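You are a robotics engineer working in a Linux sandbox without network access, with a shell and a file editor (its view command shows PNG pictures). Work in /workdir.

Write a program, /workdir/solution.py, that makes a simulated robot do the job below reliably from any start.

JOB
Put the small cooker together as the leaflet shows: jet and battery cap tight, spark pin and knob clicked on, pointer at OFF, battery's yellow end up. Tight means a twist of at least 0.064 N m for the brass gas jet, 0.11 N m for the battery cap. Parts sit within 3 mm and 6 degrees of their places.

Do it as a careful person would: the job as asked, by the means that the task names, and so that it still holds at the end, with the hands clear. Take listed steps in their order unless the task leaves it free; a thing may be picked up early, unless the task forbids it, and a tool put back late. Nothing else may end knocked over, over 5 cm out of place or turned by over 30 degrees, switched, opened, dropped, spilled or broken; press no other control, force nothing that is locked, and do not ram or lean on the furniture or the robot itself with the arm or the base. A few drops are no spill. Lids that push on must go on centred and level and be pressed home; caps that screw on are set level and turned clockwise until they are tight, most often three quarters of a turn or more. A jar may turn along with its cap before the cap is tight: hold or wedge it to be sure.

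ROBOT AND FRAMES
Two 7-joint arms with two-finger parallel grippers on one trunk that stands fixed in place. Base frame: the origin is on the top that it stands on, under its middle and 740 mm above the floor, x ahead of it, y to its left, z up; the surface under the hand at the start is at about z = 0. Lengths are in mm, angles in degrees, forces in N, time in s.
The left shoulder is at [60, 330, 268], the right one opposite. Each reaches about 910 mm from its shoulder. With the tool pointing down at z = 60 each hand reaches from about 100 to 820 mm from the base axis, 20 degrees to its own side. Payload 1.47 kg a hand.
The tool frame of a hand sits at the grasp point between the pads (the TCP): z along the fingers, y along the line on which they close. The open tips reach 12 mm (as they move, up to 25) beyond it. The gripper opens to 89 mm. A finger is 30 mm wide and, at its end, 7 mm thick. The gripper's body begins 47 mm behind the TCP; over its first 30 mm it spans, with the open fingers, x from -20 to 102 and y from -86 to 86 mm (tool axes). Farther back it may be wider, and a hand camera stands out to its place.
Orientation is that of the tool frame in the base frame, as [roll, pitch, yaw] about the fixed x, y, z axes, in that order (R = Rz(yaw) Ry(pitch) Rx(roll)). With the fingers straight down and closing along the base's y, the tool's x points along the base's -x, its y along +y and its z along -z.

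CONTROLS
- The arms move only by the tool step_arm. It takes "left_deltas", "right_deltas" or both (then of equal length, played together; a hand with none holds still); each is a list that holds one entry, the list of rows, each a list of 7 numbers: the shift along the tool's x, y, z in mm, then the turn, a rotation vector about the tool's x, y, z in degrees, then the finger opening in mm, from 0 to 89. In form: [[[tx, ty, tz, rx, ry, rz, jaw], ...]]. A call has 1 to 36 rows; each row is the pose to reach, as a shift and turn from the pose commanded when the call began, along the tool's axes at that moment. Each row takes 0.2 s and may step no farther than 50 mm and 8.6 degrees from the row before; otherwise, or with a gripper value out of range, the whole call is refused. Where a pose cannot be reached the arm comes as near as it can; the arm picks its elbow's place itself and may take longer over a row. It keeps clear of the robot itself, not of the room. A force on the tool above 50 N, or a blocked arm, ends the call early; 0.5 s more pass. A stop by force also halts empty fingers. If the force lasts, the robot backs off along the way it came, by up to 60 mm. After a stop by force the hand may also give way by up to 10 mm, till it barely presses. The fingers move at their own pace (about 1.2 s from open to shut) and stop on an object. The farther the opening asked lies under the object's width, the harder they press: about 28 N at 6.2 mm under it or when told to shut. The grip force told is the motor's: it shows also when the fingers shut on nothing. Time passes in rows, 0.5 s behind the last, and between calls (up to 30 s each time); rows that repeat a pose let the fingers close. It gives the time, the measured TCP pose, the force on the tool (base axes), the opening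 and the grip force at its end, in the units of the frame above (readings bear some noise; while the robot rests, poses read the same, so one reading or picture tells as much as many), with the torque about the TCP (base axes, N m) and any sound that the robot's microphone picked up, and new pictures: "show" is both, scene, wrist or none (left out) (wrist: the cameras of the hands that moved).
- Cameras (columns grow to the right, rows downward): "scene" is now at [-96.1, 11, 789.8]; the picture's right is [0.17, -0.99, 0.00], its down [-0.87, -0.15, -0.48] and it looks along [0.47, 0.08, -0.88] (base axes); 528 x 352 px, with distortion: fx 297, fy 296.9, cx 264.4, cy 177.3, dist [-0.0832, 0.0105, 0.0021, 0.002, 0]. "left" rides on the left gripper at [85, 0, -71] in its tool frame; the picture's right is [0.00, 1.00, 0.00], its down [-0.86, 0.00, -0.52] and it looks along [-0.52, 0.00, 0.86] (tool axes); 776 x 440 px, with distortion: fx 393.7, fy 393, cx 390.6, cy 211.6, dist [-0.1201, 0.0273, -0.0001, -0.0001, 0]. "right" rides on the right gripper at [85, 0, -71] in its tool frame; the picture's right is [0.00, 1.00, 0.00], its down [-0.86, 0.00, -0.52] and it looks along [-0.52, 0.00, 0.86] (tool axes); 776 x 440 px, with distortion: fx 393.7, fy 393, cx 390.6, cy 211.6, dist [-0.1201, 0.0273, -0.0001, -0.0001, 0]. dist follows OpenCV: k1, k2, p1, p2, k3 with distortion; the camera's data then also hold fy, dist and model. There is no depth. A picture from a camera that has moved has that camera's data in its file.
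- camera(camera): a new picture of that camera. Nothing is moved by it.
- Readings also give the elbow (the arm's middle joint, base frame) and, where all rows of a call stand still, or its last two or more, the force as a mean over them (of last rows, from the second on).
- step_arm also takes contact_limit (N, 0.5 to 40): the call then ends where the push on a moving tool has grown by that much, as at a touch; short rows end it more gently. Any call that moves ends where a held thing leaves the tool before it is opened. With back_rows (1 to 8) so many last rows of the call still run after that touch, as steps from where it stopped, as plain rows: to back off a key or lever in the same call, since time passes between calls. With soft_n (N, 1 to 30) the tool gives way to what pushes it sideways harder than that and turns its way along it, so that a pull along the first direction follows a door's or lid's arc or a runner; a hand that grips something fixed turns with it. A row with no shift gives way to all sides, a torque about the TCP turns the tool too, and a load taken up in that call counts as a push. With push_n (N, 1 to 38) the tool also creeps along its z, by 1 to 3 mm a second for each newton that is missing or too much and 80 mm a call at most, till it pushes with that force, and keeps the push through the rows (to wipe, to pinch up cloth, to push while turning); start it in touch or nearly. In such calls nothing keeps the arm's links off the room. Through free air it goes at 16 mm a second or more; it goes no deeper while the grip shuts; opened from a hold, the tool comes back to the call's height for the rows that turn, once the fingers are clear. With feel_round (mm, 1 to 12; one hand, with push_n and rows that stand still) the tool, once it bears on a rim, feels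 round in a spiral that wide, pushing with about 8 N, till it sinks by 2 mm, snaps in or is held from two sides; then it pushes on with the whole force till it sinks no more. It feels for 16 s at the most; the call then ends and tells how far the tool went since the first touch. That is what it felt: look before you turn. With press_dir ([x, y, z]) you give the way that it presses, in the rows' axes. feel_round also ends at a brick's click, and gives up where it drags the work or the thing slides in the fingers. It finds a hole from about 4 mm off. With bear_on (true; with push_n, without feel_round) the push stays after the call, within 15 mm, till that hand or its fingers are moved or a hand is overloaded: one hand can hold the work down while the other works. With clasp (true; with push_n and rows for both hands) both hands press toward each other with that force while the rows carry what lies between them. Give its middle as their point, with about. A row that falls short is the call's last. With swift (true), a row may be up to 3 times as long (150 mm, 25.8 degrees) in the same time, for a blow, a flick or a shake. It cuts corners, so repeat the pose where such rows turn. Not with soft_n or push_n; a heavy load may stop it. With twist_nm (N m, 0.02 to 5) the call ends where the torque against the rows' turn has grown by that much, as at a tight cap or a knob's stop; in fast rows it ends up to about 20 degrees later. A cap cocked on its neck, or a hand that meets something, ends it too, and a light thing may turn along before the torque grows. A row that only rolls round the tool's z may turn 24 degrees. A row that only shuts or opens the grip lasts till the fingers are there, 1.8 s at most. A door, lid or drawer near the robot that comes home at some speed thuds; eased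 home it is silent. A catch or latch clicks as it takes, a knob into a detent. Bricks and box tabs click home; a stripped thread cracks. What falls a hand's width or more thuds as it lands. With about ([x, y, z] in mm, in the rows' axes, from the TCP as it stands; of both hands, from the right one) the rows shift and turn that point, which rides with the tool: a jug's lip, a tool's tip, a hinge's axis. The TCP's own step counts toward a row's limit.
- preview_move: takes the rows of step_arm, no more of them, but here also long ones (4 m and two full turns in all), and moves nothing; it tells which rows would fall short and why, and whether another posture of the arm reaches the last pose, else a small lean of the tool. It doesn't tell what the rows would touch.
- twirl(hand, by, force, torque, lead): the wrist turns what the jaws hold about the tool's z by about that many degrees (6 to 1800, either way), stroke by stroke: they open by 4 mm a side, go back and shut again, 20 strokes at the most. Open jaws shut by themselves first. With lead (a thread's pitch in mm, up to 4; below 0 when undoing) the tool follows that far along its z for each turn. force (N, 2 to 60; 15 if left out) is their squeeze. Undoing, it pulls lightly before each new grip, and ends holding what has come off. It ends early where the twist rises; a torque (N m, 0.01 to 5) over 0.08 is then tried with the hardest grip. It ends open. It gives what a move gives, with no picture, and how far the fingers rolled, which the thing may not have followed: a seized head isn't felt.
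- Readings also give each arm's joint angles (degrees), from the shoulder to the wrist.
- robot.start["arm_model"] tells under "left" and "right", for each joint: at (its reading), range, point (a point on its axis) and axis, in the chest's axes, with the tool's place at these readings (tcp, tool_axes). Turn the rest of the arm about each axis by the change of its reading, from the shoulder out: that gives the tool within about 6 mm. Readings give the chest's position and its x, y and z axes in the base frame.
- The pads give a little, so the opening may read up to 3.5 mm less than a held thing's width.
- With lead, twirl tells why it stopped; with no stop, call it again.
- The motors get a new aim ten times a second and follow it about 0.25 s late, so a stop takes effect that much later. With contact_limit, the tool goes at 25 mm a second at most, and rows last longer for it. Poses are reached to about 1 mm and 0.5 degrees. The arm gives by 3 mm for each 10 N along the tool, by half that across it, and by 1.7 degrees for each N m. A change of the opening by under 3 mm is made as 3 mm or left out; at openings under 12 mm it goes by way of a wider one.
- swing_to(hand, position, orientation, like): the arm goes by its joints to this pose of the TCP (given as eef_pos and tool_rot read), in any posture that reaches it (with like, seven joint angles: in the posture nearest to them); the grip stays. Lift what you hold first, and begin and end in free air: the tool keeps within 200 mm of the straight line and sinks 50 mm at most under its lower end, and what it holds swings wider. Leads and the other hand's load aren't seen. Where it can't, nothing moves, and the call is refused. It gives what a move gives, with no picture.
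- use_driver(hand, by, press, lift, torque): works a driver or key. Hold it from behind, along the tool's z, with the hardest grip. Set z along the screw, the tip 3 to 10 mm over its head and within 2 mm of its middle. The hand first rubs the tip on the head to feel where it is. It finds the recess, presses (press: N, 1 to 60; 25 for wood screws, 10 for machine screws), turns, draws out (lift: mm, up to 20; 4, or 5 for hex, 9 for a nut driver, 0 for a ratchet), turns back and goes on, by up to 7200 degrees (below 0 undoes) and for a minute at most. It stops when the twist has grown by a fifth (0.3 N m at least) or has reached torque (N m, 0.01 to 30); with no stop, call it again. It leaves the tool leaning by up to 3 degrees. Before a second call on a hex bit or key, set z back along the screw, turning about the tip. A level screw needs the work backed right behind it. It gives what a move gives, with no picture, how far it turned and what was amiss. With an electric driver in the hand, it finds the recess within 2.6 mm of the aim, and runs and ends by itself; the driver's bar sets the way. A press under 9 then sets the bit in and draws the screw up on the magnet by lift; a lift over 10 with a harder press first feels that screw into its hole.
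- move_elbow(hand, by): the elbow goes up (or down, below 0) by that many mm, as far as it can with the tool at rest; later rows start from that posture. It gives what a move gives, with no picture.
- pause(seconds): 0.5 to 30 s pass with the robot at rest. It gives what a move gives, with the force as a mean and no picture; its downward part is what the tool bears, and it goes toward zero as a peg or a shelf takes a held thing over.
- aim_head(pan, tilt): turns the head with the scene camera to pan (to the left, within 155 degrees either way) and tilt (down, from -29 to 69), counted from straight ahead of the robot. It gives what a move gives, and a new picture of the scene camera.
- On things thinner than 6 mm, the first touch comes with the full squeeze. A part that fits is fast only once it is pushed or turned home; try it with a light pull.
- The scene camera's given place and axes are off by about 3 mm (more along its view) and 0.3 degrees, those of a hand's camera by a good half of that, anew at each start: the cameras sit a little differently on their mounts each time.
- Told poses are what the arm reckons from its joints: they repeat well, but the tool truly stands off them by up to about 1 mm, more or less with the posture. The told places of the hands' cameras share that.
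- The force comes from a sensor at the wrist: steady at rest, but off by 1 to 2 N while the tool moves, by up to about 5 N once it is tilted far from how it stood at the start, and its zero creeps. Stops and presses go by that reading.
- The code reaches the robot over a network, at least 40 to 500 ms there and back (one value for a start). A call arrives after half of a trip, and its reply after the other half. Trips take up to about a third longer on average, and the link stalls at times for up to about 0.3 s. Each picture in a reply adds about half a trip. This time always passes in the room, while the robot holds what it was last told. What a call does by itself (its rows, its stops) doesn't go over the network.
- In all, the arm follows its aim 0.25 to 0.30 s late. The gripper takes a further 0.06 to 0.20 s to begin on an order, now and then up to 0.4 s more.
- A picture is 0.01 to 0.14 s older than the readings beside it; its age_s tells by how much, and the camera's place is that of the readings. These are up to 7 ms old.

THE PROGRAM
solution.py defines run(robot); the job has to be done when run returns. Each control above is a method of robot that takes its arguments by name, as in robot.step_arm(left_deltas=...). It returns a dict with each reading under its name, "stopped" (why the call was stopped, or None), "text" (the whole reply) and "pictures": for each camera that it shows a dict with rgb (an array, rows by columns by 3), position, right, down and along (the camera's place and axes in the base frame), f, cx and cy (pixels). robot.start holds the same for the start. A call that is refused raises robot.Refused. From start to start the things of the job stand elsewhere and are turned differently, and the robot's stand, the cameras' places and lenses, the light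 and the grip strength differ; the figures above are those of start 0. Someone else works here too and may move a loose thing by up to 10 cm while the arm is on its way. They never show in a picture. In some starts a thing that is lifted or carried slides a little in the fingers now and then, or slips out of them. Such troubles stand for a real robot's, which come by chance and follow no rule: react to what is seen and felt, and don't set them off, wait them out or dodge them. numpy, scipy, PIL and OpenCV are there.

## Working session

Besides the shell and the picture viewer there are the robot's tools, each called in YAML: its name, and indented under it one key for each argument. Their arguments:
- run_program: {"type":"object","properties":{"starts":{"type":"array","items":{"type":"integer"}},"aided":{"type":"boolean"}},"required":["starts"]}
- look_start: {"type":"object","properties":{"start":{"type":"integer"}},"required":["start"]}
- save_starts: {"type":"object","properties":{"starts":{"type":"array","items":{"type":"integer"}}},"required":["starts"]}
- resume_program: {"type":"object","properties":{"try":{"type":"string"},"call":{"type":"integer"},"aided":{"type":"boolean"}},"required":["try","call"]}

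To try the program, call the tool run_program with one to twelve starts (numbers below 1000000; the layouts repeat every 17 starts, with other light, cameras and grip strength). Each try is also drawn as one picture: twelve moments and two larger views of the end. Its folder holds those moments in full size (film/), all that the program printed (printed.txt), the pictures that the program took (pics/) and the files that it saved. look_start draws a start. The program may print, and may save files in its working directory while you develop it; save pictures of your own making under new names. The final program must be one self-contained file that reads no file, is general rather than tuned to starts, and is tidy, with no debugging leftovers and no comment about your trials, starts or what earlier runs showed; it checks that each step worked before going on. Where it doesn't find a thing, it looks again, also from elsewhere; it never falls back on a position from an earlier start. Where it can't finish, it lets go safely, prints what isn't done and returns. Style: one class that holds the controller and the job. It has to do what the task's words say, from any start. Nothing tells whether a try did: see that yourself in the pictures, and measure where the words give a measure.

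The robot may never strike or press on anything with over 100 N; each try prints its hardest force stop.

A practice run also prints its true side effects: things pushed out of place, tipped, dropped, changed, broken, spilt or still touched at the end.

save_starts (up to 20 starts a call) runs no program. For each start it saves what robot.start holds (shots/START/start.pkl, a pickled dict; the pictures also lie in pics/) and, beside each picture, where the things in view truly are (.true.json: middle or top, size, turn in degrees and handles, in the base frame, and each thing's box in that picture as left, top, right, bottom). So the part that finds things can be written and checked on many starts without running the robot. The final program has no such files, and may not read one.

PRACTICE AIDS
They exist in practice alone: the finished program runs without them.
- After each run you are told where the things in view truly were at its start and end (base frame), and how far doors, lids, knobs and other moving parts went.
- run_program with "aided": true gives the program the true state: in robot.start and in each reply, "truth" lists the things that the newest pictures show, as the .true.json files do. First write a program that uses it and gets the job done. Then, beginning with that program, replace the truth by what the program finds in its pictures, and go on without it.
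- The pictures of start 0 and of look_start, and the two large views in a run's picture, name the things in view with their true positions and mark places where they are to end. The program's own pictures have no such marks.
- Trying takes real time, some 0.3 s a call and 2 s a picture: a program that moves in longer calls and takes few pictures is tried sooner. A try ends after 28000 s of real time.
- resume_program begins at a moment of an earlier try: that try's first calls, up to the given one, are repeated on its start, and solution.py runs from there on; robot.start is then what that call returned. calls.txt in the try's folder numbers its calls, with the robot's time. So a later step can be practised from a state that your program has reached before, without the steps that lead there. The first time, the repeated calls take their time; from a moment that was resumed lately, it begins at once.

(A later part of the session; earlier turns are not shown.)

run_program:
  starts: [378,395,412,429,382,399,416,380,397,3445]
  aided: true

```text
start 378: the program ran to its end; ended at 272 s after 151 calls; force stops 0; side effects: none; picture: runs/067_start378/film.png
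truly, at the start (base frame, mm): small cooker body middle [320.0, 66.0, 45.0], turned -93.0 degrees; burner cup middle [83.0, 458.0, 21.0], turned -104.0 degrees; drip ring middle [408.0, -210.0, 10.0], turned -90.0 degrees; brass flame ring middle [255.0, 412.0, 14.0], turned 26.0 degrees; round pot stand middle [398.0, 390.0, 29.0], turned -90.0 degrees; ignition battery middle [453.0, -325.0, 29.0], turned -90.0 degrees; spark pin middle [383.0, -325.0, 26.0], turned 90.0 degrees; fittings tray middle [353.0, -240.0, 9.0], turned -90.0 degrees; leaflet middle [621.0, 118.0, 133.0], turned -91.0 degrees; burner tray middle [353.0, 390.0, 7.0], turned -90.0 degrees
truly, at the end (base frame, mm): small cooker body middle [320.0, 66.0, 45.0], turned -93.0 degrees; burner cup middle [323.0, 123.0, 71.0], turned -4.0 degrees; drip ring middle [408.0, -210.0, 10.0], turned -90.0 degrees; brass flame ring middle [255.0, 412.0, 14.0], turned 26.0 degrees; burner crown middle [253.0, 308.0, 13.0], turned -90.0 degrees; round pot stand middle [398.0, 390.0, 29.0], turned -90.0 degrees; knob collar middle [289.0, -166.0, 9.0], turned -113.0 degrees; ignition battery middle [453.0, -325.0, 29.0], turned -90.0 degrees; brass gas jet middle [313.0, -325.0, 14.0], turned 90.0 degrees; spark pin middle [383.0, -325.0, 26.0], turned 90.0 degrees; flame knob middle [268.0, -250.0, 18.0], turned -40.0 degrees; battery cap middle [248.0, -325.0, 17.0], turned 90.0 degrees; burner tray middle [353.0, 390.0, 7.0], turned -90.0 degrees; fittings tray middle [353.0, -240.0, 9.0], turned -90.0 degrees
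burner cup tries 3 felt 0
done 1 calls 151 elbow gap 234 fold 176 real 451

start 395: the program ran to its end; ended at 327 s after 160 calls; force stops 0; side effects: none; picture: runs/067_start395/film.png
truly, at the start (base frame, mm): small cooker body middle [320.0, 66.0, 45.0], turned -93.0 degrees; burner cup middle [83.0, 458.0, 21.0], turned -104.0 degrees; drip ring middle [408.0, -210.0, 10.0], turned -90.0 degrees; brass flame ring middle [255.0, 412.0, 14.0], turned 26.0 degrees; burner crown middle [253.0, 308.0, 13.0], turned -90.0 degrees; round pot stand middle [398.0, 390.0, 29.0], turned -90.0 degrees; knob collar middle [289.0, -166.0, 9.0], turned -113.0 degrees; ignition battery middle [453.0, -325.0, 29.0], turned -90.0 degrees; brass gas jet middle [313.0, -325.0, 14.0], turned 90.0 degrees; spark pin middle [383.0, -325.0, 26.0], turned 90.0 degrees; flame knob middle [268.0, -250.0, 18.0], turned -40.0 degrees; battery cap middle [248.0, -325.0, 17.0], turned 90.0 degrees; fittings tray middle [353.0, -240.0, 9.0], turned -90.0 degrees; leaflet middle [621.0, 118.0, 133.0], turned -91.0 degrees; burner tray middle [353.0, 390.0, 7.0], turned -90.0 degrees
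truly, at the end (base frame, mm): small cooker body middle [320.0, 66.0, 45.0], turned -93.0 degrees; burner cup middle [322.0, 124.0, 71.0], turned 139.0 degrees; drip ring middle [408.0, -210.0, 10.0], turned -90.0 degrees; brass flame ring middle [255.0, 412.0, 14.0], turned 26.0 degrees; burner crown middle [253.0, 308.0, 13.0], turned -90.0 degrees; round pot stand middle [398.0, 390.0, 29.0], turned -90.0 degrees; knob collar middle [289.0, -166.0, 9.0], turned -113.0 degrees; ignition battery middle [453.0, -325.0, 29.0], turned -90.0 degrees; brass gas jet middle [313.0, -325.0, 14.0], turned 90.0 degrees; spark pin middle [383.0, -325.0, 26.0], turned 90.0 degrees; flame knob middle [268.0, -250.0, 18.0], turned -40.0 degrees; battery cap middle [248.0, -325.0, 17.0], turned 90.0 degrees; burner tray middle [353.0, 390.0, 7.0], turned -90.0 degrees; fittings tray middle [353.0, -240.0, 9.0], turned -90.0 degrees
burner cup tries 3 felt 0
done 1 calls 160 elbow gap 233 fold 176 real 507

start 412: the program ran to its end; ended at 223 s after 126 calls; force stops 0; side effects: none; picture: runs/067_start412/film.png
truly, at the start (base frame, mm): small cooker body middle [320.0, 66.0, 45.0], turned -93.0 degrees; drip ring middle [408.0, -210.0, 10.0], turned -90.0 degrees; brass flame ring middle [255.0, 412.0, 14.0], turned 26.0 degrees; burner crown middle [253.0, 308.0, 13.0], turned -90.0 degrees; round pot stand middle [398.0, 390.0, 29.0], turned -90.0 degrees; knob collar middle [289.0, -166.0, 9.0], turned -113.0 degrees; ignition battery middle [453.0, -325.0, 29.0], turned -90.0 degrees; brass gas jet middle [313.0, -325.0, 14.0], turned 90.0 degrees; spark pin middle [383.0, -325.0, 26.0], turned 90.0 degrees; flame knob middle [268.0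, -250.0, 18.0], turned -40.0 degrees; battery cap middle [248.0, -325.0, 17.0], turned 90.0 degrees; leaflet middle [621.0, 118.0, 133.0], turned -91.0 degrees; burner tray middle [353.0, 390.0, 7.0], turned -90.0 degrees; fittings tray middle [353.0, -240.0, 9.0], turned -90.0 degrees
truly, at the end (base frame, mm): small cooker body middle [320.0, 66.0, 45.0], turned -93.0 degrees; burner cup middle [322.0, 123.0, 71.0], turned 166.0 degrees; drip ring middle [408.0, -210.0, 10.0], turned -90.0 degrees; brass flame ring middle [255.0, 412.0, 14.0], turned 26.0 degrees; burner crown middle [253.0, 308.0, 13.0], turned -90.0 degrees; round pot stand middle [398.0, 390.0, 29.0], turned -90.0 degrees; knob collar middle [289.0, -166.0, 9.0], turned -113.0 degrees; ignition battery middle [453.0, -325.0, 29.0], turned -90.0 degrees; brass gas jet middle [313.0, -325.0, 14.0], turned 90.0 degrees; spark pin middle [383.0, -325.0, 26.0], turned 90.0 degrees; flame knob middle [268.0, -250.0, 18.0], turned -40.0 degrees; battery cap middle [248.0, -325.0, 17.0], turned 90.0 degrees; burner tray middle [353.0, 390.0, 7.0], turned -90.0 degrees; fittings tray middle [353.0, -240.0, 9.0], turned -90.0 degrees
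burner cup tries 2 felt 0
done 1 calls 126 elbow gap 235 fold 178 real 403

start 429: the program ran to its end; ended at 301 s after 174 calls; force stops 0; side effects: none; picture: runs/067_start429/film.png
truly, at the start (base frame, mm): small cooker body middle [320.0, 66.0, 45.0], turned -93.0 degrees; burner cup middle [83.0, 458.0, 21.0], turned -104.0 degrees; drip ring middle [408.0, -210.0, 10.0], turned -90.0 degrees; brass flame ring middle [255.0, 412.0, 14.0], turned 26.0 degrees; round pot stand middle [398.0, 390.0, 29.0], turned -90.0 degrees; knob collar middle [289.0, -166.0, 9.0], turned -113.0 degrees; ignition battery middle [453.0, -325.0, 29.0], turned -90.0 degrees; brass gas jet middle [313.0, -325.0, 14.0], turned 90.0 degrees; spark pin middle [383.0, -325.0, 26.0], turned 90.0 degrees; flame knob middle [268.0, -250.0, 18.0], turned -40.0 degrees; battery cap middle [248.0, -325.0, 17.0], turned 90.0 degrees; leaflet middle [621.0, 118.0, 133.0], turned -91.0 degrees; fittings tray middle [353.0, -240.0, 9.0], turned -90.0 degrees; burner tray middle [353.0, 390.0, 7.0], turned -90.0 degrees
truly, at the end (base frame, mm): small cooker body middle [320.0, 66.0, 45.0], turned -93.0 degrees; burner cup middle [322.0, 123.0, 71.0], turned -18.0 degrees; drip ring middle [408.0, -210.0, 10.0], turned -90.0 degrees; brass flame ring middle [255.0, 412.0, 14.0], turned 26.0 degrees; burner crown middle [253.0, 308.0, 13.0], turned -90.0 degrees; round pot stand middle [398.0, 390.0, 29.0], turned -90.0 degrees; knob collar middle [289.0, -166.0, 9.0], turned -113.0 degrees; ignition battery middle [453.0, -325.0, 29.0], turned -90.0 degrees; brass gas jet middle [313.0, -325.0, 14.0], turned 90.0 degrees; spark pin middle [383.0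, -325.0, 26.0], turned 90.0 degrees; flame knob middle [268.0, -250.0, 18.0], turned -40.0 degrees; battery cap middle [248.0, -325.0, 17.0], turned 90.0 degrees; burner tray middle [353.0, 390.0, 7.0], turned -90.0 degrees; fittings tray middle [353.0, -240.0, 9.0], turned -90.0 degrees; leaflet middle [621.0, 118.0, 133.0], turned -91.0 degrees
burner cup tries 4 felt 0
done 1 calls 174 elbow gap 233 fold 176 real 494

start 382: the program ran to its end; ended at 331 s after 152 calls; force stops 0; side effects: none; picture: runs/067_start382/film.png
truly, at the start (base frame, mm): small cooker body middle [215.0, 16.0, 45.0], turned -86.0 degrees; drip ring middle [332.0, -280.0, 10.0], turned -89.0 degrees; brass flame ring middle [180.0, 342.0, 14.0], turned 150.0 degrees; burner crown middle [200.0, 265.0, 13.0], turned -90.0 degrees; round pot stand middle [344.0, 348.0, 29.0], turned -90.0 degrees; knob collar middle [192.0, -240.0, 9.0], turned -89.0 degrees; ignition battery middle [379.0, -395.0, 29.0], turned -89.0 degrees; brass gas jet middle [239.0, -396.0, 14.0], turned 91.0 degrees; spark pin middle [309.0, -396.0, 26.0], turned 91.0 degrees; flame knob middle [223.0, -306.0, 18.0], turned 100.0 degrees; battery cap middle [174.0, -397.0, 17.0], turned 91.0 degrees; fittings tray middle [278.0, -311.0, 9.0], turned -89.0 degrees; leaflet middle [570.0, -36.0, 133.0], turned -88.0 degrees; burner tray middle [299.0, 348.0, 7.0], turned -90.0 degrees
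truly, at the end (base frame, mm): small cooker body middle [215.0, 16.0, 45.0], turned -86.0 degrees; burner cup middle [212.0, 75.0, 71.0], turned -17.0 degrees; drip ring middle [332.0, -280.0, 10.0], turned -89.0 degrees; brass flame ring middle [180.0, 342.0, 14.0], turned 150.0 degrees; burner crown middle [200.0, 265.0, 13.0], turned -90.0 degrees; round pot stand middle [344.0, 348.0, 29.0], turned -90.0 degrees; knob collar middle [192.0, -240.0, 9.0], turned -89.0 degrees; ignition battery middle [379.0, -395.0, 29.0], turned -89.0 degrees; brass gas jet middle [239.0, -396.0, 14.0], turned 91.0 degrees; spark pin middle [309.0, -396.0, 26.0], turned 91.0 degrees; flame knob middle [223.0, -306.0, 18.0], turned 100.0 degrees; battery cap middle [174.0, -397.0, 17.0], turned 91.0 degrees; burner tray middle [299.0, 348.0, 7.0], turned -90.0 degrees; fittings tray middle [278.0, -311.0, 9.0], turned -89.0 degrees
burner cup tries 3 felt 0
done 1 calls 152 elbow gap 284 fold 177 real 506

start 399: the program ran to its end; ended at 336 s after 162 calls; force stops 0; side effects: none; picture: runs/067_start399/film.png
truly, at the start (base frame, mm): small cooker body middle [215.0, 16.0, 45.0], turned -86.0 degrees; drip ring middle [332.0, -280.0, 10.0], turned -89.0 degrees; brass flame ring middle [180.0, 342.0, 14.0], turned 150.0 degrees; burner crown middle [200.0, 265.0, 13.0], turned -90.0 degrees; round pot stand middle [344.0, 348.0, 29.0], turned -90.0 degrees; knob collar middle [192.0, -240.0, 9.0], turned -89.0 degrees; ignition battery middle [379.0, -395.0, 29.0], turned -89.0 degrees; brass gas jet middle [239.0, -396.0, 14.0], turned 91.0 degrees; spark pin middle [309.0, -396.0, 26.0], turned 91.0 degrees; flame knob middle [223.0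, -306.0, 18.0], turned 100.0 degrees; battery cap middle [174.0, -397.0, 17.0], turned 91.0 degrees; fittings tray middle [278.0, -311.0, 9.0], turned -89.0 degrees; leaflet middle [570.0, -36.0, 133.0], turned -88.0 degrees; burner tray middle [299.0, 348.0, 7.0], turned -90.0 degrees
truly, at the end (base frame, mm): small cooker body middle [215.0, 16.0, 45.0], turned -86.0 degrees; burner cup middle [212.0, 74.0, 71.0], turned -75.0 degrees; drip ring middle [332.0, -280.0, 10.0], turned -89.0 degrees; brass flame ring middle [180.0, 342.0, 14.0], turned 150.0 degrees; burner crown middle [200.0, 265.0, 13.0], turned -90.0 degrees; round pot stand middle [344.0, 348.0, 29.0], turned -90.0 degrees; knob collar middle [192.0, -240.0, 9.0], turned -89.0 degrees; ignition battery middle [379.0, -395.0, 29.0], turned -89.0 degrees; brass gas jet middle [239.0, -396.0, 14.0], turned 91.0 degrees; spark pin middle [309.0, -396.0, 26.0], turned 91.0 degrees; flame knob middle [223.0, -306.0, 18.0], turned 100.0 degrees; battery cap middle [174.0, -397.0, 17.0], turned 91.0 degrees; burner tray middle [299.0, 348.0, 7.0], turned -90.0 degrees; fittings tray middle [278.0, -311.0, 9.0], turned -89.0 degrees
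burner cup tries 3 felt 0
done 1 calls 162 elbow gap 280 fold 175 real 525

start 416: the program ran to its end; ended at 321 s after 186 calls; force stops 0; side effects: none; picture: runs/067_start416/film.png
truly, at the start (base frame, mm): small cooker body middle [215.0, 16.0, 45.0], turned -86.0 degrees; drip ring middle [332.0, -280.0, 10.0], turned -89.0 degrees; brass flame ring middle [180.0, 342.0, 14.0], turned 150.0 degrees; burner crown middle [200.0, 265.0, 13.0], turned -90.0 degrees; round pot stand middle [344.0, 348.0, 29.0], turned -90.0 degrees; knob collar middle [192.0, -240.0, 9.0], turned -89.0 degrees; ignition battery middle [379.0, -395.0, 29.0], turned -89.0 degrees; brass gas jet middle [239.0, -396.0, 14.0], turned 91.0 degrees; spark pin middle [309.0, -396.0, 26.0], turned 91.0 degrees; flame knob middle [223.0, -306.0, 18.0], turned 100.0 degrees; fittings tray middle [278.0, -311.0, 9.0], turned -89.0 degrees; leaflet middle [570.0, -36.0, 133.0], turned -88.0 degrees
truly, at the end (base frame, mm): small cooker body middle [215.0, 16.0, 45.0], turned -86.0 degrees; burner cup middle [212.0, 74.0, 71.0], turned 5.0 degrees; drip ring middle [332.0, -280.0, 10.0], turned -89.0 degrees; brass flame ring middle [180.0, 342.0, 14.0], turned 150.0 degrees; burner crown middle [200.0, 265.0, 13.0], turned -90.0 degrees; round pot stand middle [344.0, 348.0, 29.0], turned -90.0 degrees; knob collar middle [192.0, -240.0, 9.0], turned -89.0 degrees; ignition battery middle [379.0, -395.0, 29.0], turned -89.0 degrees; brass gas jet middle [239.0, -396.0, 14.0], turned 91.0 degrees; spark pin middle [309.0, -396.0, 26.0], turned 91.0 degrees; flame knob middle [223.0, -306.0, 18.0], turned 100.0 degrees; battery cap middle [174.0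, -397.0, 17.0], turned 91.0 degrees; fittings tray middle [278.0, -311.0, 9.0], turned -89.0 degrees; burner tray middle [299.0, 348.0, 7.0], turned -90.0 degrees
burner cup tries 4 felt 0
done 1 calls 186 elbow gap 201 fold 175 real 520

start 380: the program ran to its end; ended at 378 s after 172 calls; force stops 0; side effects: none; picture: runs/067_start380/film.png
truly, at the start (base frame, mm): small cooker body middle [262.0, 134.0, 45.0], turned -170.0 degrees; burner cup middle [61.0, 485.0, 21.0], turned -150.0 degrees; drip ring middle [408.0, -110.0, 10.0], turned -90.0 degrees; brass flame ring middle [253.0, 482.0, 14.0], turned -90.0 degrees; burner crown middle [253.0, 408.0, 13.0], turned -90.0 degrees; round pot stand middle [398.0, 490.0, 29.0], turned -90.0 degrees; knob collar middle [242.0, -74.0, 9.0], turned -1.0 degrees; ignition battery middle [453.0, -225.0, 29.0], turned -90.0 degrees; brass gas jet middle [313.0, -225.0, 14.0], turned 90.0 degrees; spark pin middle [383.0, -225.0, 26.0], turned 90.0 degrees; flame knob middle [283.0, -152.0, 18.0], turned 39.0 degrees; battery cap middle [248.0, -225.0, 17.0], turned 90.0 degrees; burner tray middle [353.0, 490.0, 7.0], turned -90.0 degrees; leaflet middle [618.0, 185.0, 133.0], turned -90.0 degrees; fittings tray middle [353.0, -140.0, 9.0], turned -90.0 degrees
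truly, at the end (base frame, mm): small cooker body middle [262.0, 134.0, 45.0], turned -170.0 degrees; burner cup middle [36.0, 419.0, 21.0], turned 152.0 degrees; drip ring middle [408.0, -110.0, 10.0], turned -90.0 degrees; brass flame ring middle [253.0, 482.0, 14.0], turned -90.0 degrees; burner crown middle [253.0, 408.0, 13.0], turned -90.0 degrees; round pot stand middle [398.0, 490.0, 29.0], turned -90.0 degrees; knob collar middle [242.0, -74.0, 9.0], turned -1.0 degrees; ignition battery middle [453.0, -225.0, 29.0], turned -90.0 degrees; brass gas jet middle [313.0, -225.0, 14.0], turned 90.0 degrees; spark pin middle [383.0, -225.0, 26.0], turned 90.0 degrees; flame knob middle [283.0, -152.0, 18.0], turned 39.0 degrees; battery cap middle [248.0, -225.0, 17.0], turned 90.0 degrees; burner tray middle [353.0, 490.0, 7.0], turned -90.0 degrees; fittings tray middle [353.0, -140.0, 9.0], turned -90.0 degrees; leaflet middle [618.0, 185.0, 133.0], turned -90.0 degrees
FAILED the burner cup would not go into its place
done 1 calls 172 elbow gap 136 fold 172 real 585

start 397: the program ran to its end; ended at 733 s after 282 calls; force stops 0; side effects: gs cup on the floor; picture: runs/067_start397/film.png
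truly, at the start (base frame, mm): small cooker body middle [262.0, 134.0, 45.0], turned -170.0 degrees; burner cup middle [62.0, 485.0, 21.0], turned -150.0 degrees; drip ring middle [408.0, -110.0, 10.0], turned -90.0 degrees; brass flame ring middle [253.0, 482.0, 14.0], turned -90.0 degrees; burner crown middle [253.0, 408.0, 13.0], turned -90.0 degrees; round pot stand middle [398.0, 490.0, 29.0], turned -90.0 degrees; knob collar middle [242.0, -74.0, 9.0], turned -1.0 degrees; ignition battery middle [453.0, -225.0, 29.0], turned -90.0 degrees; brass gas jet middle [313.0, -225.0, 14.0], turned 90.0 degrees; spark pin middle [383.0, -225.0, 26.0], turned 90.0 degrees; flame knob middle [283.0, -152.0, 18.0], turned 39.0 degrees; battery cap middle [248.0, -225.0, 17.0], turned 90.0 degrees; fittings tray middle [353.0, -140.0, 9.0], turned -90.0 degrees; leaflet middle [618.0, 185.0, 133.0], turned -90.0 degrees
truly, at the end (base frame, mm): small cooker body middle [262.0, 134.0, 45.0], turned -170.0 degrees; drip ring middle [408.0, -110.0, 10.0], turned -90.0 degrees; brass flame ring middle [253.0, 482.0, 14.0], turned -90.0 degrees; burner crown middle [253.0, 408.0, 13.0], turned -90.0 degrees; round pot stand middle [398.0, 490.0, 29.0], turned -90.0 degrees; ignition battery middle [453.0, -225.0, 29.0], turned -90.0 degrees; spark pin middle [383.0, -225.0, 26.0], turned 90.0 degrees; flame knob middle [283.0, -152.0, 18.0], turned 39.0 degrees; battery cap middle [248.0, -225.0, 17.0], turned 90.0 degrees; burner tray middle [353.0, 490.0, 7.0], turned -90.0 degrees; fittings tray middle [353.0, -140.0, 9.0], turned -90.0 degrees; leaflet middle [618.0, 185.0, 133.0], turned -90.0 degrees
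FAILED the burner cup is not to be found
done 1 calls 282 elbow gap 132 fold 171 real 1185

start 3445: the program ran to its end; ended at 278 s after 157 calls; force stops 0; side effects: none; picture: runs/067_start3445/film.png
truly, at the start (base frame, mm): small cooker body middle [315.0, -132.0, 45.0], turned -89.0 degrees; burner cup middle [132.0, 184.0, 21.0], turned -163.0 degrees; drip ring middle [412.0, -417.0, 10.0], turned -103.0 degrees; brass flame ring middle [230.0, 289.0, 15.0], turned -102.0 degrees; burner crown middle [253.0, 108.0, 13.0], turned -90.0 degrees; round pot stand middle [398.0, 190.0, 29.0], turned -90.0 degrees; knob collar middle [259.0, -381.0, 9.0], turned -94.0 degrees; ignition battery middle [432.0, -551.0, 29.0], turned -94.0 degrees; brass gas jet middle [293.0, -541.0, 14.0], turned 86.0 degrees; spark pin middle [362.0, -546.0, 26.0], turned 86.0 degrees; flame knob middle [279.0, -467.0, 18.0], turned -168.0 degrees; battery cap middle [228.0, -536.0, 17.0], turned 86.0 degrees; leaflet middle [628.0, -103.0, 133.0], turned -89.0 degrees; burner tray middle [353.0, 190.0, 7.0], turned -90.0 degrees
truly, at the end (base frame, mm): small cooker body middle [315.0, -132.0, 45.0], turned -89.0 degrees; burner cup middle [314.0, -74.0, 71.0], turned 149.0 degrees; drip ring middle [412.0, -417.0, 10.0], turned -103.0 degrees; brass flame ring middle [230.0, 289.0, 15.0], turned -102.0 degrees; burner crown middle [253.0, 108.0, 13.0], turned -90.0 degrees; round pot stand middle [398.0, 190.0, 29.0], turned -90.0 degrees; knob collar middle [259.0, -381.0, 9.0], turned -94.0 degrees; brass gas jet middle [293.0, -541.0, 14.0], turned 86.0 degrees; flame knob middle [279.0, -467.0, 18.0], turned -168.0 degrees; battery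 cap middle [228.0, -536.0, 17.0], turned 86.0 degrees; fittings tray middle [339.0, -459.0, 9.0], turned -94.0 degrees; burner tray middle [353.0, 190.0, 7.0], turned -90.0 degrees
burner cup tries 4 felt 0
done 1 calls 157 elbow gap 397 fold 175 real 430
```

```bash
cd /workdir/dev; for s in 378 395 429 382 399 416 3445 380 397; do echo "== $s"; grep -a "plan burner\|FALL\|grip burner\|HAND\|STOP \|FAILED" ../runs/067_start$s/log.txt | grep -v "None" | cut -c1-130 | head -14; done; grep -a "see knob\|see crown" ../runs/067_start3445/log.txt | cut -c1-150
```

```text
== 378
  plan burner cup  m 0.8 to [322.3 123.1  50. ] left [18.   0.  49.8] lean 22 cost 630 3.0s
  grip burner cup True
  FALL burner cup lift 4 8
  plan burner cup lies m 0.8 to [407.8 174.4  79.5] left [ 6.   0.  39.4] lean 0 cost 899 0.1s
  grip burner cup True
   #122 t230 l step_ [226.5  37.8 104.1] yaw27 tilt62 F [ 0.   0.3 -1. ] Tz-0.02 w57.6 {'contact_limit': 3} STOP ommanded pose now
  plan burner cup  m 0.8 to [322.3 123.1  50. ] left [-0.   0.  50.2] lean 0 cost 95 1.5s
  grip burner cup True
   #143 t262 l step_ [322.3 123.  100.3] yaw-153 tilt0 F [0.2 0.1 0.1] Tz0.02 w58.1 {'contact_limit': 2.5} STOP ommanded pose now 
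== 395
  plan burner cup  m 0.8 to [322.2 123.3  50. ] left [18.   0.  49.8] lean 22 cost 633 0.9s
  grip burner cup True
  FALL burner cup lift 4 8
  plan burner cup lies m 0.8 to [ 400. -220.    4.] left [-7.   0.  24.2] lean 0 cost 898 0.6s
  grip burner cup True
  HANDOVER burner cup left
  HANDED True
   #131 t278 r step_ [ 400.5 -220.1   54.6] yaw90 tilt0 F [-0.2 -0.7  0.1] Tz0.01 w57.6 {'contact_limit': 3} STOP ommanded pose no
  plan burner cup  m 0.8 to [322.2 123.3  50. ] right [-0.   0.  50.2] lean 0 cost 163 1.3s
  grip burner cup True
   #152 t315 r step_ [323.3 123.3 100.7] yaw103 tilt0 F [-0.1 -0.6  0.6] Tz0.01 w57.6 {'contact_limit': 2.5} STOP ommanded pose no
== 429
  plan burner cup  m 0.8 to [322.5 122.9  50. ] left [18.   0.  49.8] lean 22 cost 636 3.9s
  grip burner cup True
  FALL burner cup lift 5 8
  plan burner cup lies m 0.8 to [ 400. -220.    4.] left [-14.   -8.2  40.9] lean 20 cost 734 0.8s
  grip burner cup True
   #112 t211 l step_ [ 414.7 -218.9   46.1] yaw157 tilt20 F [0.5 0.1 0.7] Tz-0.01 w57.5 {'contact_limit': 3} STOP ommanded pose no
  plan burner cup lies m 0.8 to [408.  174.2  79.5] right [13.4  0.  42.4] lean 0 cost 54 0.2s
  grip burner cup True
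   #145 t258 r step_ [226.3  41.9 113.4] yaw-3 tilt62 F [-0.1 -0.3  0.2] Tz-0.09 w58.0 {'contact_limit': 3} STOP ommanded pose now
  plan burner cup  m 0.8 to [322.5 122.9  50. ] left [-0.   0.  50.2] lean 0 cost 95 1.2s
  grip burner cup True
   #166 t292 l step_ [321.1 123.2 100.5] yaw162 tilt0 F [0.4 0.5 0.7] Tz0.00 w58.0 {'contact_limit': 2.5} STOP ommanded pose now l
== 382
  plan burner cup  m 0.8 to [211.5  73.7  50. ] left [18.   0.  49.8] lean 22 cost 626 0.9s
  grip burner cup True
  FALL burner cup lift 7 8
  plan burner cup lies m 0.8 to [ 340. -280.    4.] left [ 8.3  0.  25.7] lean 22 cost 1206 0.8s
  grip burner cup True
  HANDOVER burner cup left
  HANDED True
   #124 t279 r step_ [ 340.2 -280.2   53.9] yaw90 tilt0 F [0.5 0.6 0.3] Tz0.02 w58.0 {'contact_limit': 3} STOP ommanded pose now l
  plan burner cup  m 0.8 to [211.5  73.7  50. ] right [-0.   0.  50.2] lean 0 cost 118 1.3s
  grip burner cup True
   #144 t318 r step_ [211.7  75.3 100.1] yaw124 tilt0 F [0.4 0.2 0.4] Tz0.02 w57.5 {'contact_limit': 2.5} STOP ommanded pose now l
== 399
  plan burner cup  m 0.8 to [211.5  73.9  50. ] left [18.   0.  49.8] lean 22 cost 630 0.9s
  grip burner cup True
  FALL burner cup lift 4 8
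  plan burner cup lies m 0.8 to [ 340. -280.    4.] left [ 8.3  0.  25.7] lean 22 cost 2037 1.4s
  grip burner cup True
  HANDOVER burner cup left
  HANDED True
   #134 t289 r step_ [ 340.2 -280.4   55.4] yaw150 tilt0 F [-0.4  0.   0.5] Tz-0.01 w58.5 {'contact_limit': 3} STOP ommanded pose 
  plan burner cup  m 0.8 to [211.5  73.9  50. ] right [-0.   0.  50.2] lean 0 cost 118 1.1s
  grip burner cup True
   #154 t324 r step_ [211.8  74.  100.3] yaw-131 tilt0 F [0.2 0.4 0. ] Tz0.01 w57.9 {'contact_limit': 2.5} STOP ommanded pose now 
== 416
  plan burner cup  m 0.8 to [211.5  73.4  50. ] left [18.   0.  49.8] lean 22 cost 629 2.4s
  grip burner cup True
  FALL burner cup lift 2 8
  plan burner cup lies m 0.8 to [ 340. -280.    4.] left [23.4 -8.2 33.7] lean 31 cost 1001 1.1s
  grip burner cup True
   #116 t223 l step_ [ 331.2 -285.3   43.9] yaw-120 tilt31 F [ 0.2 -0.5  0.4] Tz-0.01 w57.1 {'contact_limit': 3} STOP ommanded pos
  plan burner cup lies m 0.8 to [291.2 133.4  79.5] right [13.4  0.  42.4] lean 0 cost 31 0.8s
  grip burner cup True
   #157 t277 r step_ [ 226.8 -102.1  113. ] yaw123 tilt63 F [-0.2  0.3 -1.3] Tz0.00 w57.1 {'contact_limit': 3} STOP ommanded pose 
  plan burner cup  m 0.8 to [211.5  73.4  50. ] right [-0.   0.  50.2] lean 0 cost 119 1.7s
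  grip burner cup True
   #178 t310 r step_ [212.1  73.7 100.8] yaw-117 tilt0 F [-0.4  0.  -0.1] Tz0.00 w58.0 {'contact_limit': 2.5} STOP ommanded pose n
== 3445
  plan burner cup  m 0.8 to [314.5 -75.1  50. ] left [-0.   0.  50.2] lean 0 cost 503 6.3s
  grip burner cup False
  plan burner cup  m 0.8 to [314.5 -75.1  50. ] left [18.   0.  49.8] lean 22 cost 676 4.1s
  grip burner cup False
  plan burner cup  m 0.8 to [314.5 -75.1  50. ] left [18.   0.  49.8] lean 22 cost 620 1.3s
  grip burner cup True
  FALL burner cup carry 5 8
  plan burner cup  m 0.8 to [314.5 -75.1  50. ] right [-0.   0.  50.2] lean 0 cost 103 1.3s
  grip burner cup True
   #149 t268 r step_ [313.2 -74.6 100.6] yaw-134 tilt0 F [-0.2  0.1  0.5] Tz0.01 w57.2 {'contact_limit': 2.5} STOP ommanded pose n
== 380
  plan burner cup  m 0.8 to [318.8 144.3  50. ] left [-0.   0.  50.2] lean 0 cost 527 2.1s
  grip burner cup True
  FALL burner cup lift 6 7
  FAILED the burner cup would not go into its place
== 397
  plan burner cup  m 0.8 to [317.9 144.3  50. ] left [-7.   0.  50.2] lean 0 cost 534 0.9s
  grip burner cup True
  FALL burner cup carry 3 8
  FAILED the burner cup is not to be found
  see knob 0.66 True [ 278.2 -465.9    4.5] yaw-77.3 tilt0.0 err [-0.8  1.1  0.5] yaw0.7 truetilt 0 [3, 6, 9, 12, 16, 19, 23, 26]
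  see crown 0.66 True [253.1 108.5   3.5] yaw0.0 tilt0.0 err [ 0.1  0.5 -0.5] yaw0.0 truetilt 0 [3, 6, 9, 12, 16, 19, 23, 26]
```

```bash
cd /workdir/dev; ./lg 067 3445 "burner cup" 45 all | cut -c1-170; ./lg 067 380 "burner cup" 14 | cut -c1-150
```

```text
STEP burner cup call 96 real 295
 plan burner cup m 0.8 to [314.5 -75.1 50. ] left [-0. 0. 50.2] lean 0 cost 503 6.3s
 #97 t175 r swing [359.1 -379.4 300.6] yaw-180 F [-0.2 0.1 0.5] Tz0.00 w88.7 [-8 -35 -1 136 -1 78 -9] 
 #98 t176 l swing [359. 303.1 240.1] yaw117 F [0.1 0.2 0.1] Tz0.00 w88.7 [8 -34 -2 146 -1 69 -57] 
 #99 t178 l swing [541.9 262.9 368.6] yaw94 tilt65 F [0.4 0.4 0. ] Tz-0.05 w88.7 [-9 -28 10 143 -87 4 -3] 
 #100 t181 l swing [268.9 311.9 209.6] yaw58 F [-0.1 0.5 -0.1] Tz0.00 w88.7 [-27 -22 23 140 -170 -61 49] 
 #101 t184 l swing [131.9 184.3 189.9] yaw106 F [0. 0.1 0.3] Tz0.00 w88.7 [36 -31 18 150 -170 -60 153] 
 #102 t185 l [132. 184.3 189.8] yaw106 F [0.1 0.2 0.2] Tz0.00 w66.9 
 #103 look
 see burner cup 0.85 True [132. 185. -0.1] yaw-88.8 err [-0. 1. -0.1] tt 0 [103]
 #104 t187 l [131.9 184.8 83.2] yaw106 F [-0.2 0.1 -0.2] Tz0.00 w66.9 
 #105 look
 see burner cup 0.40 False [132. 185. -0.1] yaw-88.8 err [97. -10. -0.1] tt 0 [103, 105]
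 see burner cup 0.66 True [57. 192.8 0.1] err [22. -2.2 0.1] tt 0 [105]
 grip burner cup False
 #106 t189 l [131.8 184.8 83.3] yaw106 F [-0.3 0.1 -0.2] Tz-0.01 w66.9 
 #107 t190 l [132. 185.2 103.4] yaw106 F [0. 0.1 -0.1] Tz-0.01 w66.9 
 #108 t191 l [131.3 185.4 190.1] yaw106 F [0.1 0. -0.2] Tz0.00 w66.9 
 plan burner cup m 0.8 to [314.5 -75.1 50. ] left [18. 0. 49.8] lean 22 cost 676 4.1s
 #109 t195 l swing [268.9 312. 210.1] yaw149 F [0. 0.2 -0.1] Tz0.00 w66.9 [-28 -22 24 140 -170 -61 139] 
 #110 t197 l swing [541.8 262.1 368.1] yaw148 tilt65 F [-0.2 0.3 -0.1] Tz-0.04 w66.9 [-9 -28 10 143 -86 4 75] 
 #111 t200 l swing [358.6 303.6 240.1] yaw-177 F [-0.2 0.3 0.1] Tz-0.01 w66.9 [7 -35 -2 146 -1 68 9] 
 #112 t202 l swing [73.9 135.1 197.4] yaw106 tilt22 F [0.7 -0.2 0.4] Tz0.03 w66.9 [83 -35 0 152 3 85 8] 
 #113 t203 l [74.3 134.9 197.4] yaw106 tilt22 F [0.6 -0.1 0.4] Tz0.03 w66.9 
 #114 look
 see burner cup 0.12 False [49.6 197.3 0.3] err [14.6 2.3 0.3] tt 0 [114]
 see burner cup 0.72 True [35.5 195.2 -0.4] err [0.5 0.2 -0.4] tt 0 [114]
 grip burner cup False
 #115 t208 l [74.3 134.9 197.4] yaw106 tilt22 F [0.6 -0.1 0.6] Tz0.02 w66.9 
 plan burner cup m 0.8 to [314.5 -75.1 50. ] left [18. 0. 49.8] lean 22 cost 620 1.3s
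 #116 t210 l swing [36.2 134.5 197. ] yaw91 tilt22 F [0.1 0. 0.3] Tz0.00 w66.9 [98 -35 -3 151 1 85 7] 
 #117 t211 l [36.5 134.5 197. ] yaw91 tilt22 F [0. 0. 0.1] Tz-0.01 w66.9 
 #118 look
 see burner cup 0.75 True [35.2 194.8 -0.1] yaw-88.8 err [0.2 -0.2 -0.1] tt 0 [118]
 #119 t213 l [35.6 181. 81.1] yaw91 tilt22 F [0.2 0. 0.5] Tz0.00 w66.9 
 #120 look
 see burner cup 0.71 True [35.2 194.9 -0.1] yaw-88.8 err [0.2 -0.1 -0.1] tt 0 [118, 120]
 #121 t216 l [34.8 192.9 53.6] yaw91 tilt22 F [0. 0.1 0.4] Tz0.00 w66.9 {cl6} [98 -30 -2 175 2 56 6] 
 #122 look
 see burner cup 0.66 True [35.2 195. 0. ] yaw-88.8 err [0.2 -0. 0. ] tt 0 [118, 120, 122]
 #123 t218 l [34.8 192.7 53.7] yaw91 tilt22 F [0.3 1.4 4.4] Tz0.00 w57.6 [98 -29 -2 175 2 56 6] 
 grip burner cup True
 #124 t220 l [34.9 193.6 68.8] yaw91 tilt22 F [0.3 -0.1 -0.3] Tz0.01 w57.6 {cl10} [98 -34 -2 174 2 61 7] 
 #125 t222 l [36.4 134.3 197.8] yaw91 tilt22 F [0. -0.2 0.1] Tz-0.01 w57.6 
 FALL burner cup carry 5 8
STEP burner cup call 85 real 350
 plan burner cup m 0.8 to [318.8 144.3 50. ] left [-0. 0. 50.2] lean 0 cost 527 2.1s
 see burner cup 0.85 True [60.8 484.6 0. ] yaw-169.7 err [-0.2 -0.4 0. ] tt 0 [92]
 see burner cup 0.80 True [60.9 484.6 0. ] yaw-169.7 err [-0.1 -0.4 0. ] tt 0 [92, 94]
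 see burner cup 0.77 True [61. 484.5 0. ] yaw-169.7 err [0. -0.5 0. ] tt 0 [92, 94, 96]
 grip burner cup True
 FALL burner cup lift 6 7
 see burner cup 0.13 False [60.3 484.7 -0. ] yaw-169.7 LYING [36.0, 419.0, 21.0] yaw 152.0 tilt 180 [104]
 see burner cup 0.73 True [34.2 419.8 -0.1] LYING [36.0, 419.0, 21.0] yaw 152.0 tilt 180 [104]
 plan burner cup lies m 0.8 to [406.9 75.9 110.8] None 0.0s
 plan burner cup lies m 0.8 to [400. -100. 4.] None 0.5s
 look_at [34.2 419.8 -0.1] {'burner cup': [0.35]}
 see burner cup 0.70 True [34.4 419.4 0. ] LYING [36.0, 419.0, 21.0] yaw 152.0 tilt 180 [109, 115]
 plan burner cup lies m 0.3 to [406.9 75.9 110.8] None 0.0s
```

```bash
cd /workdir/dev; ./mk final; cd ..; awk 'length>120' solution.py | wc -l; wc -l solution.py; grep -n -i "debug\|pickle\|open(\|truth" solution.py; cp solution.py dev/final_068.py
```

```text
0
1681 solution.py
```

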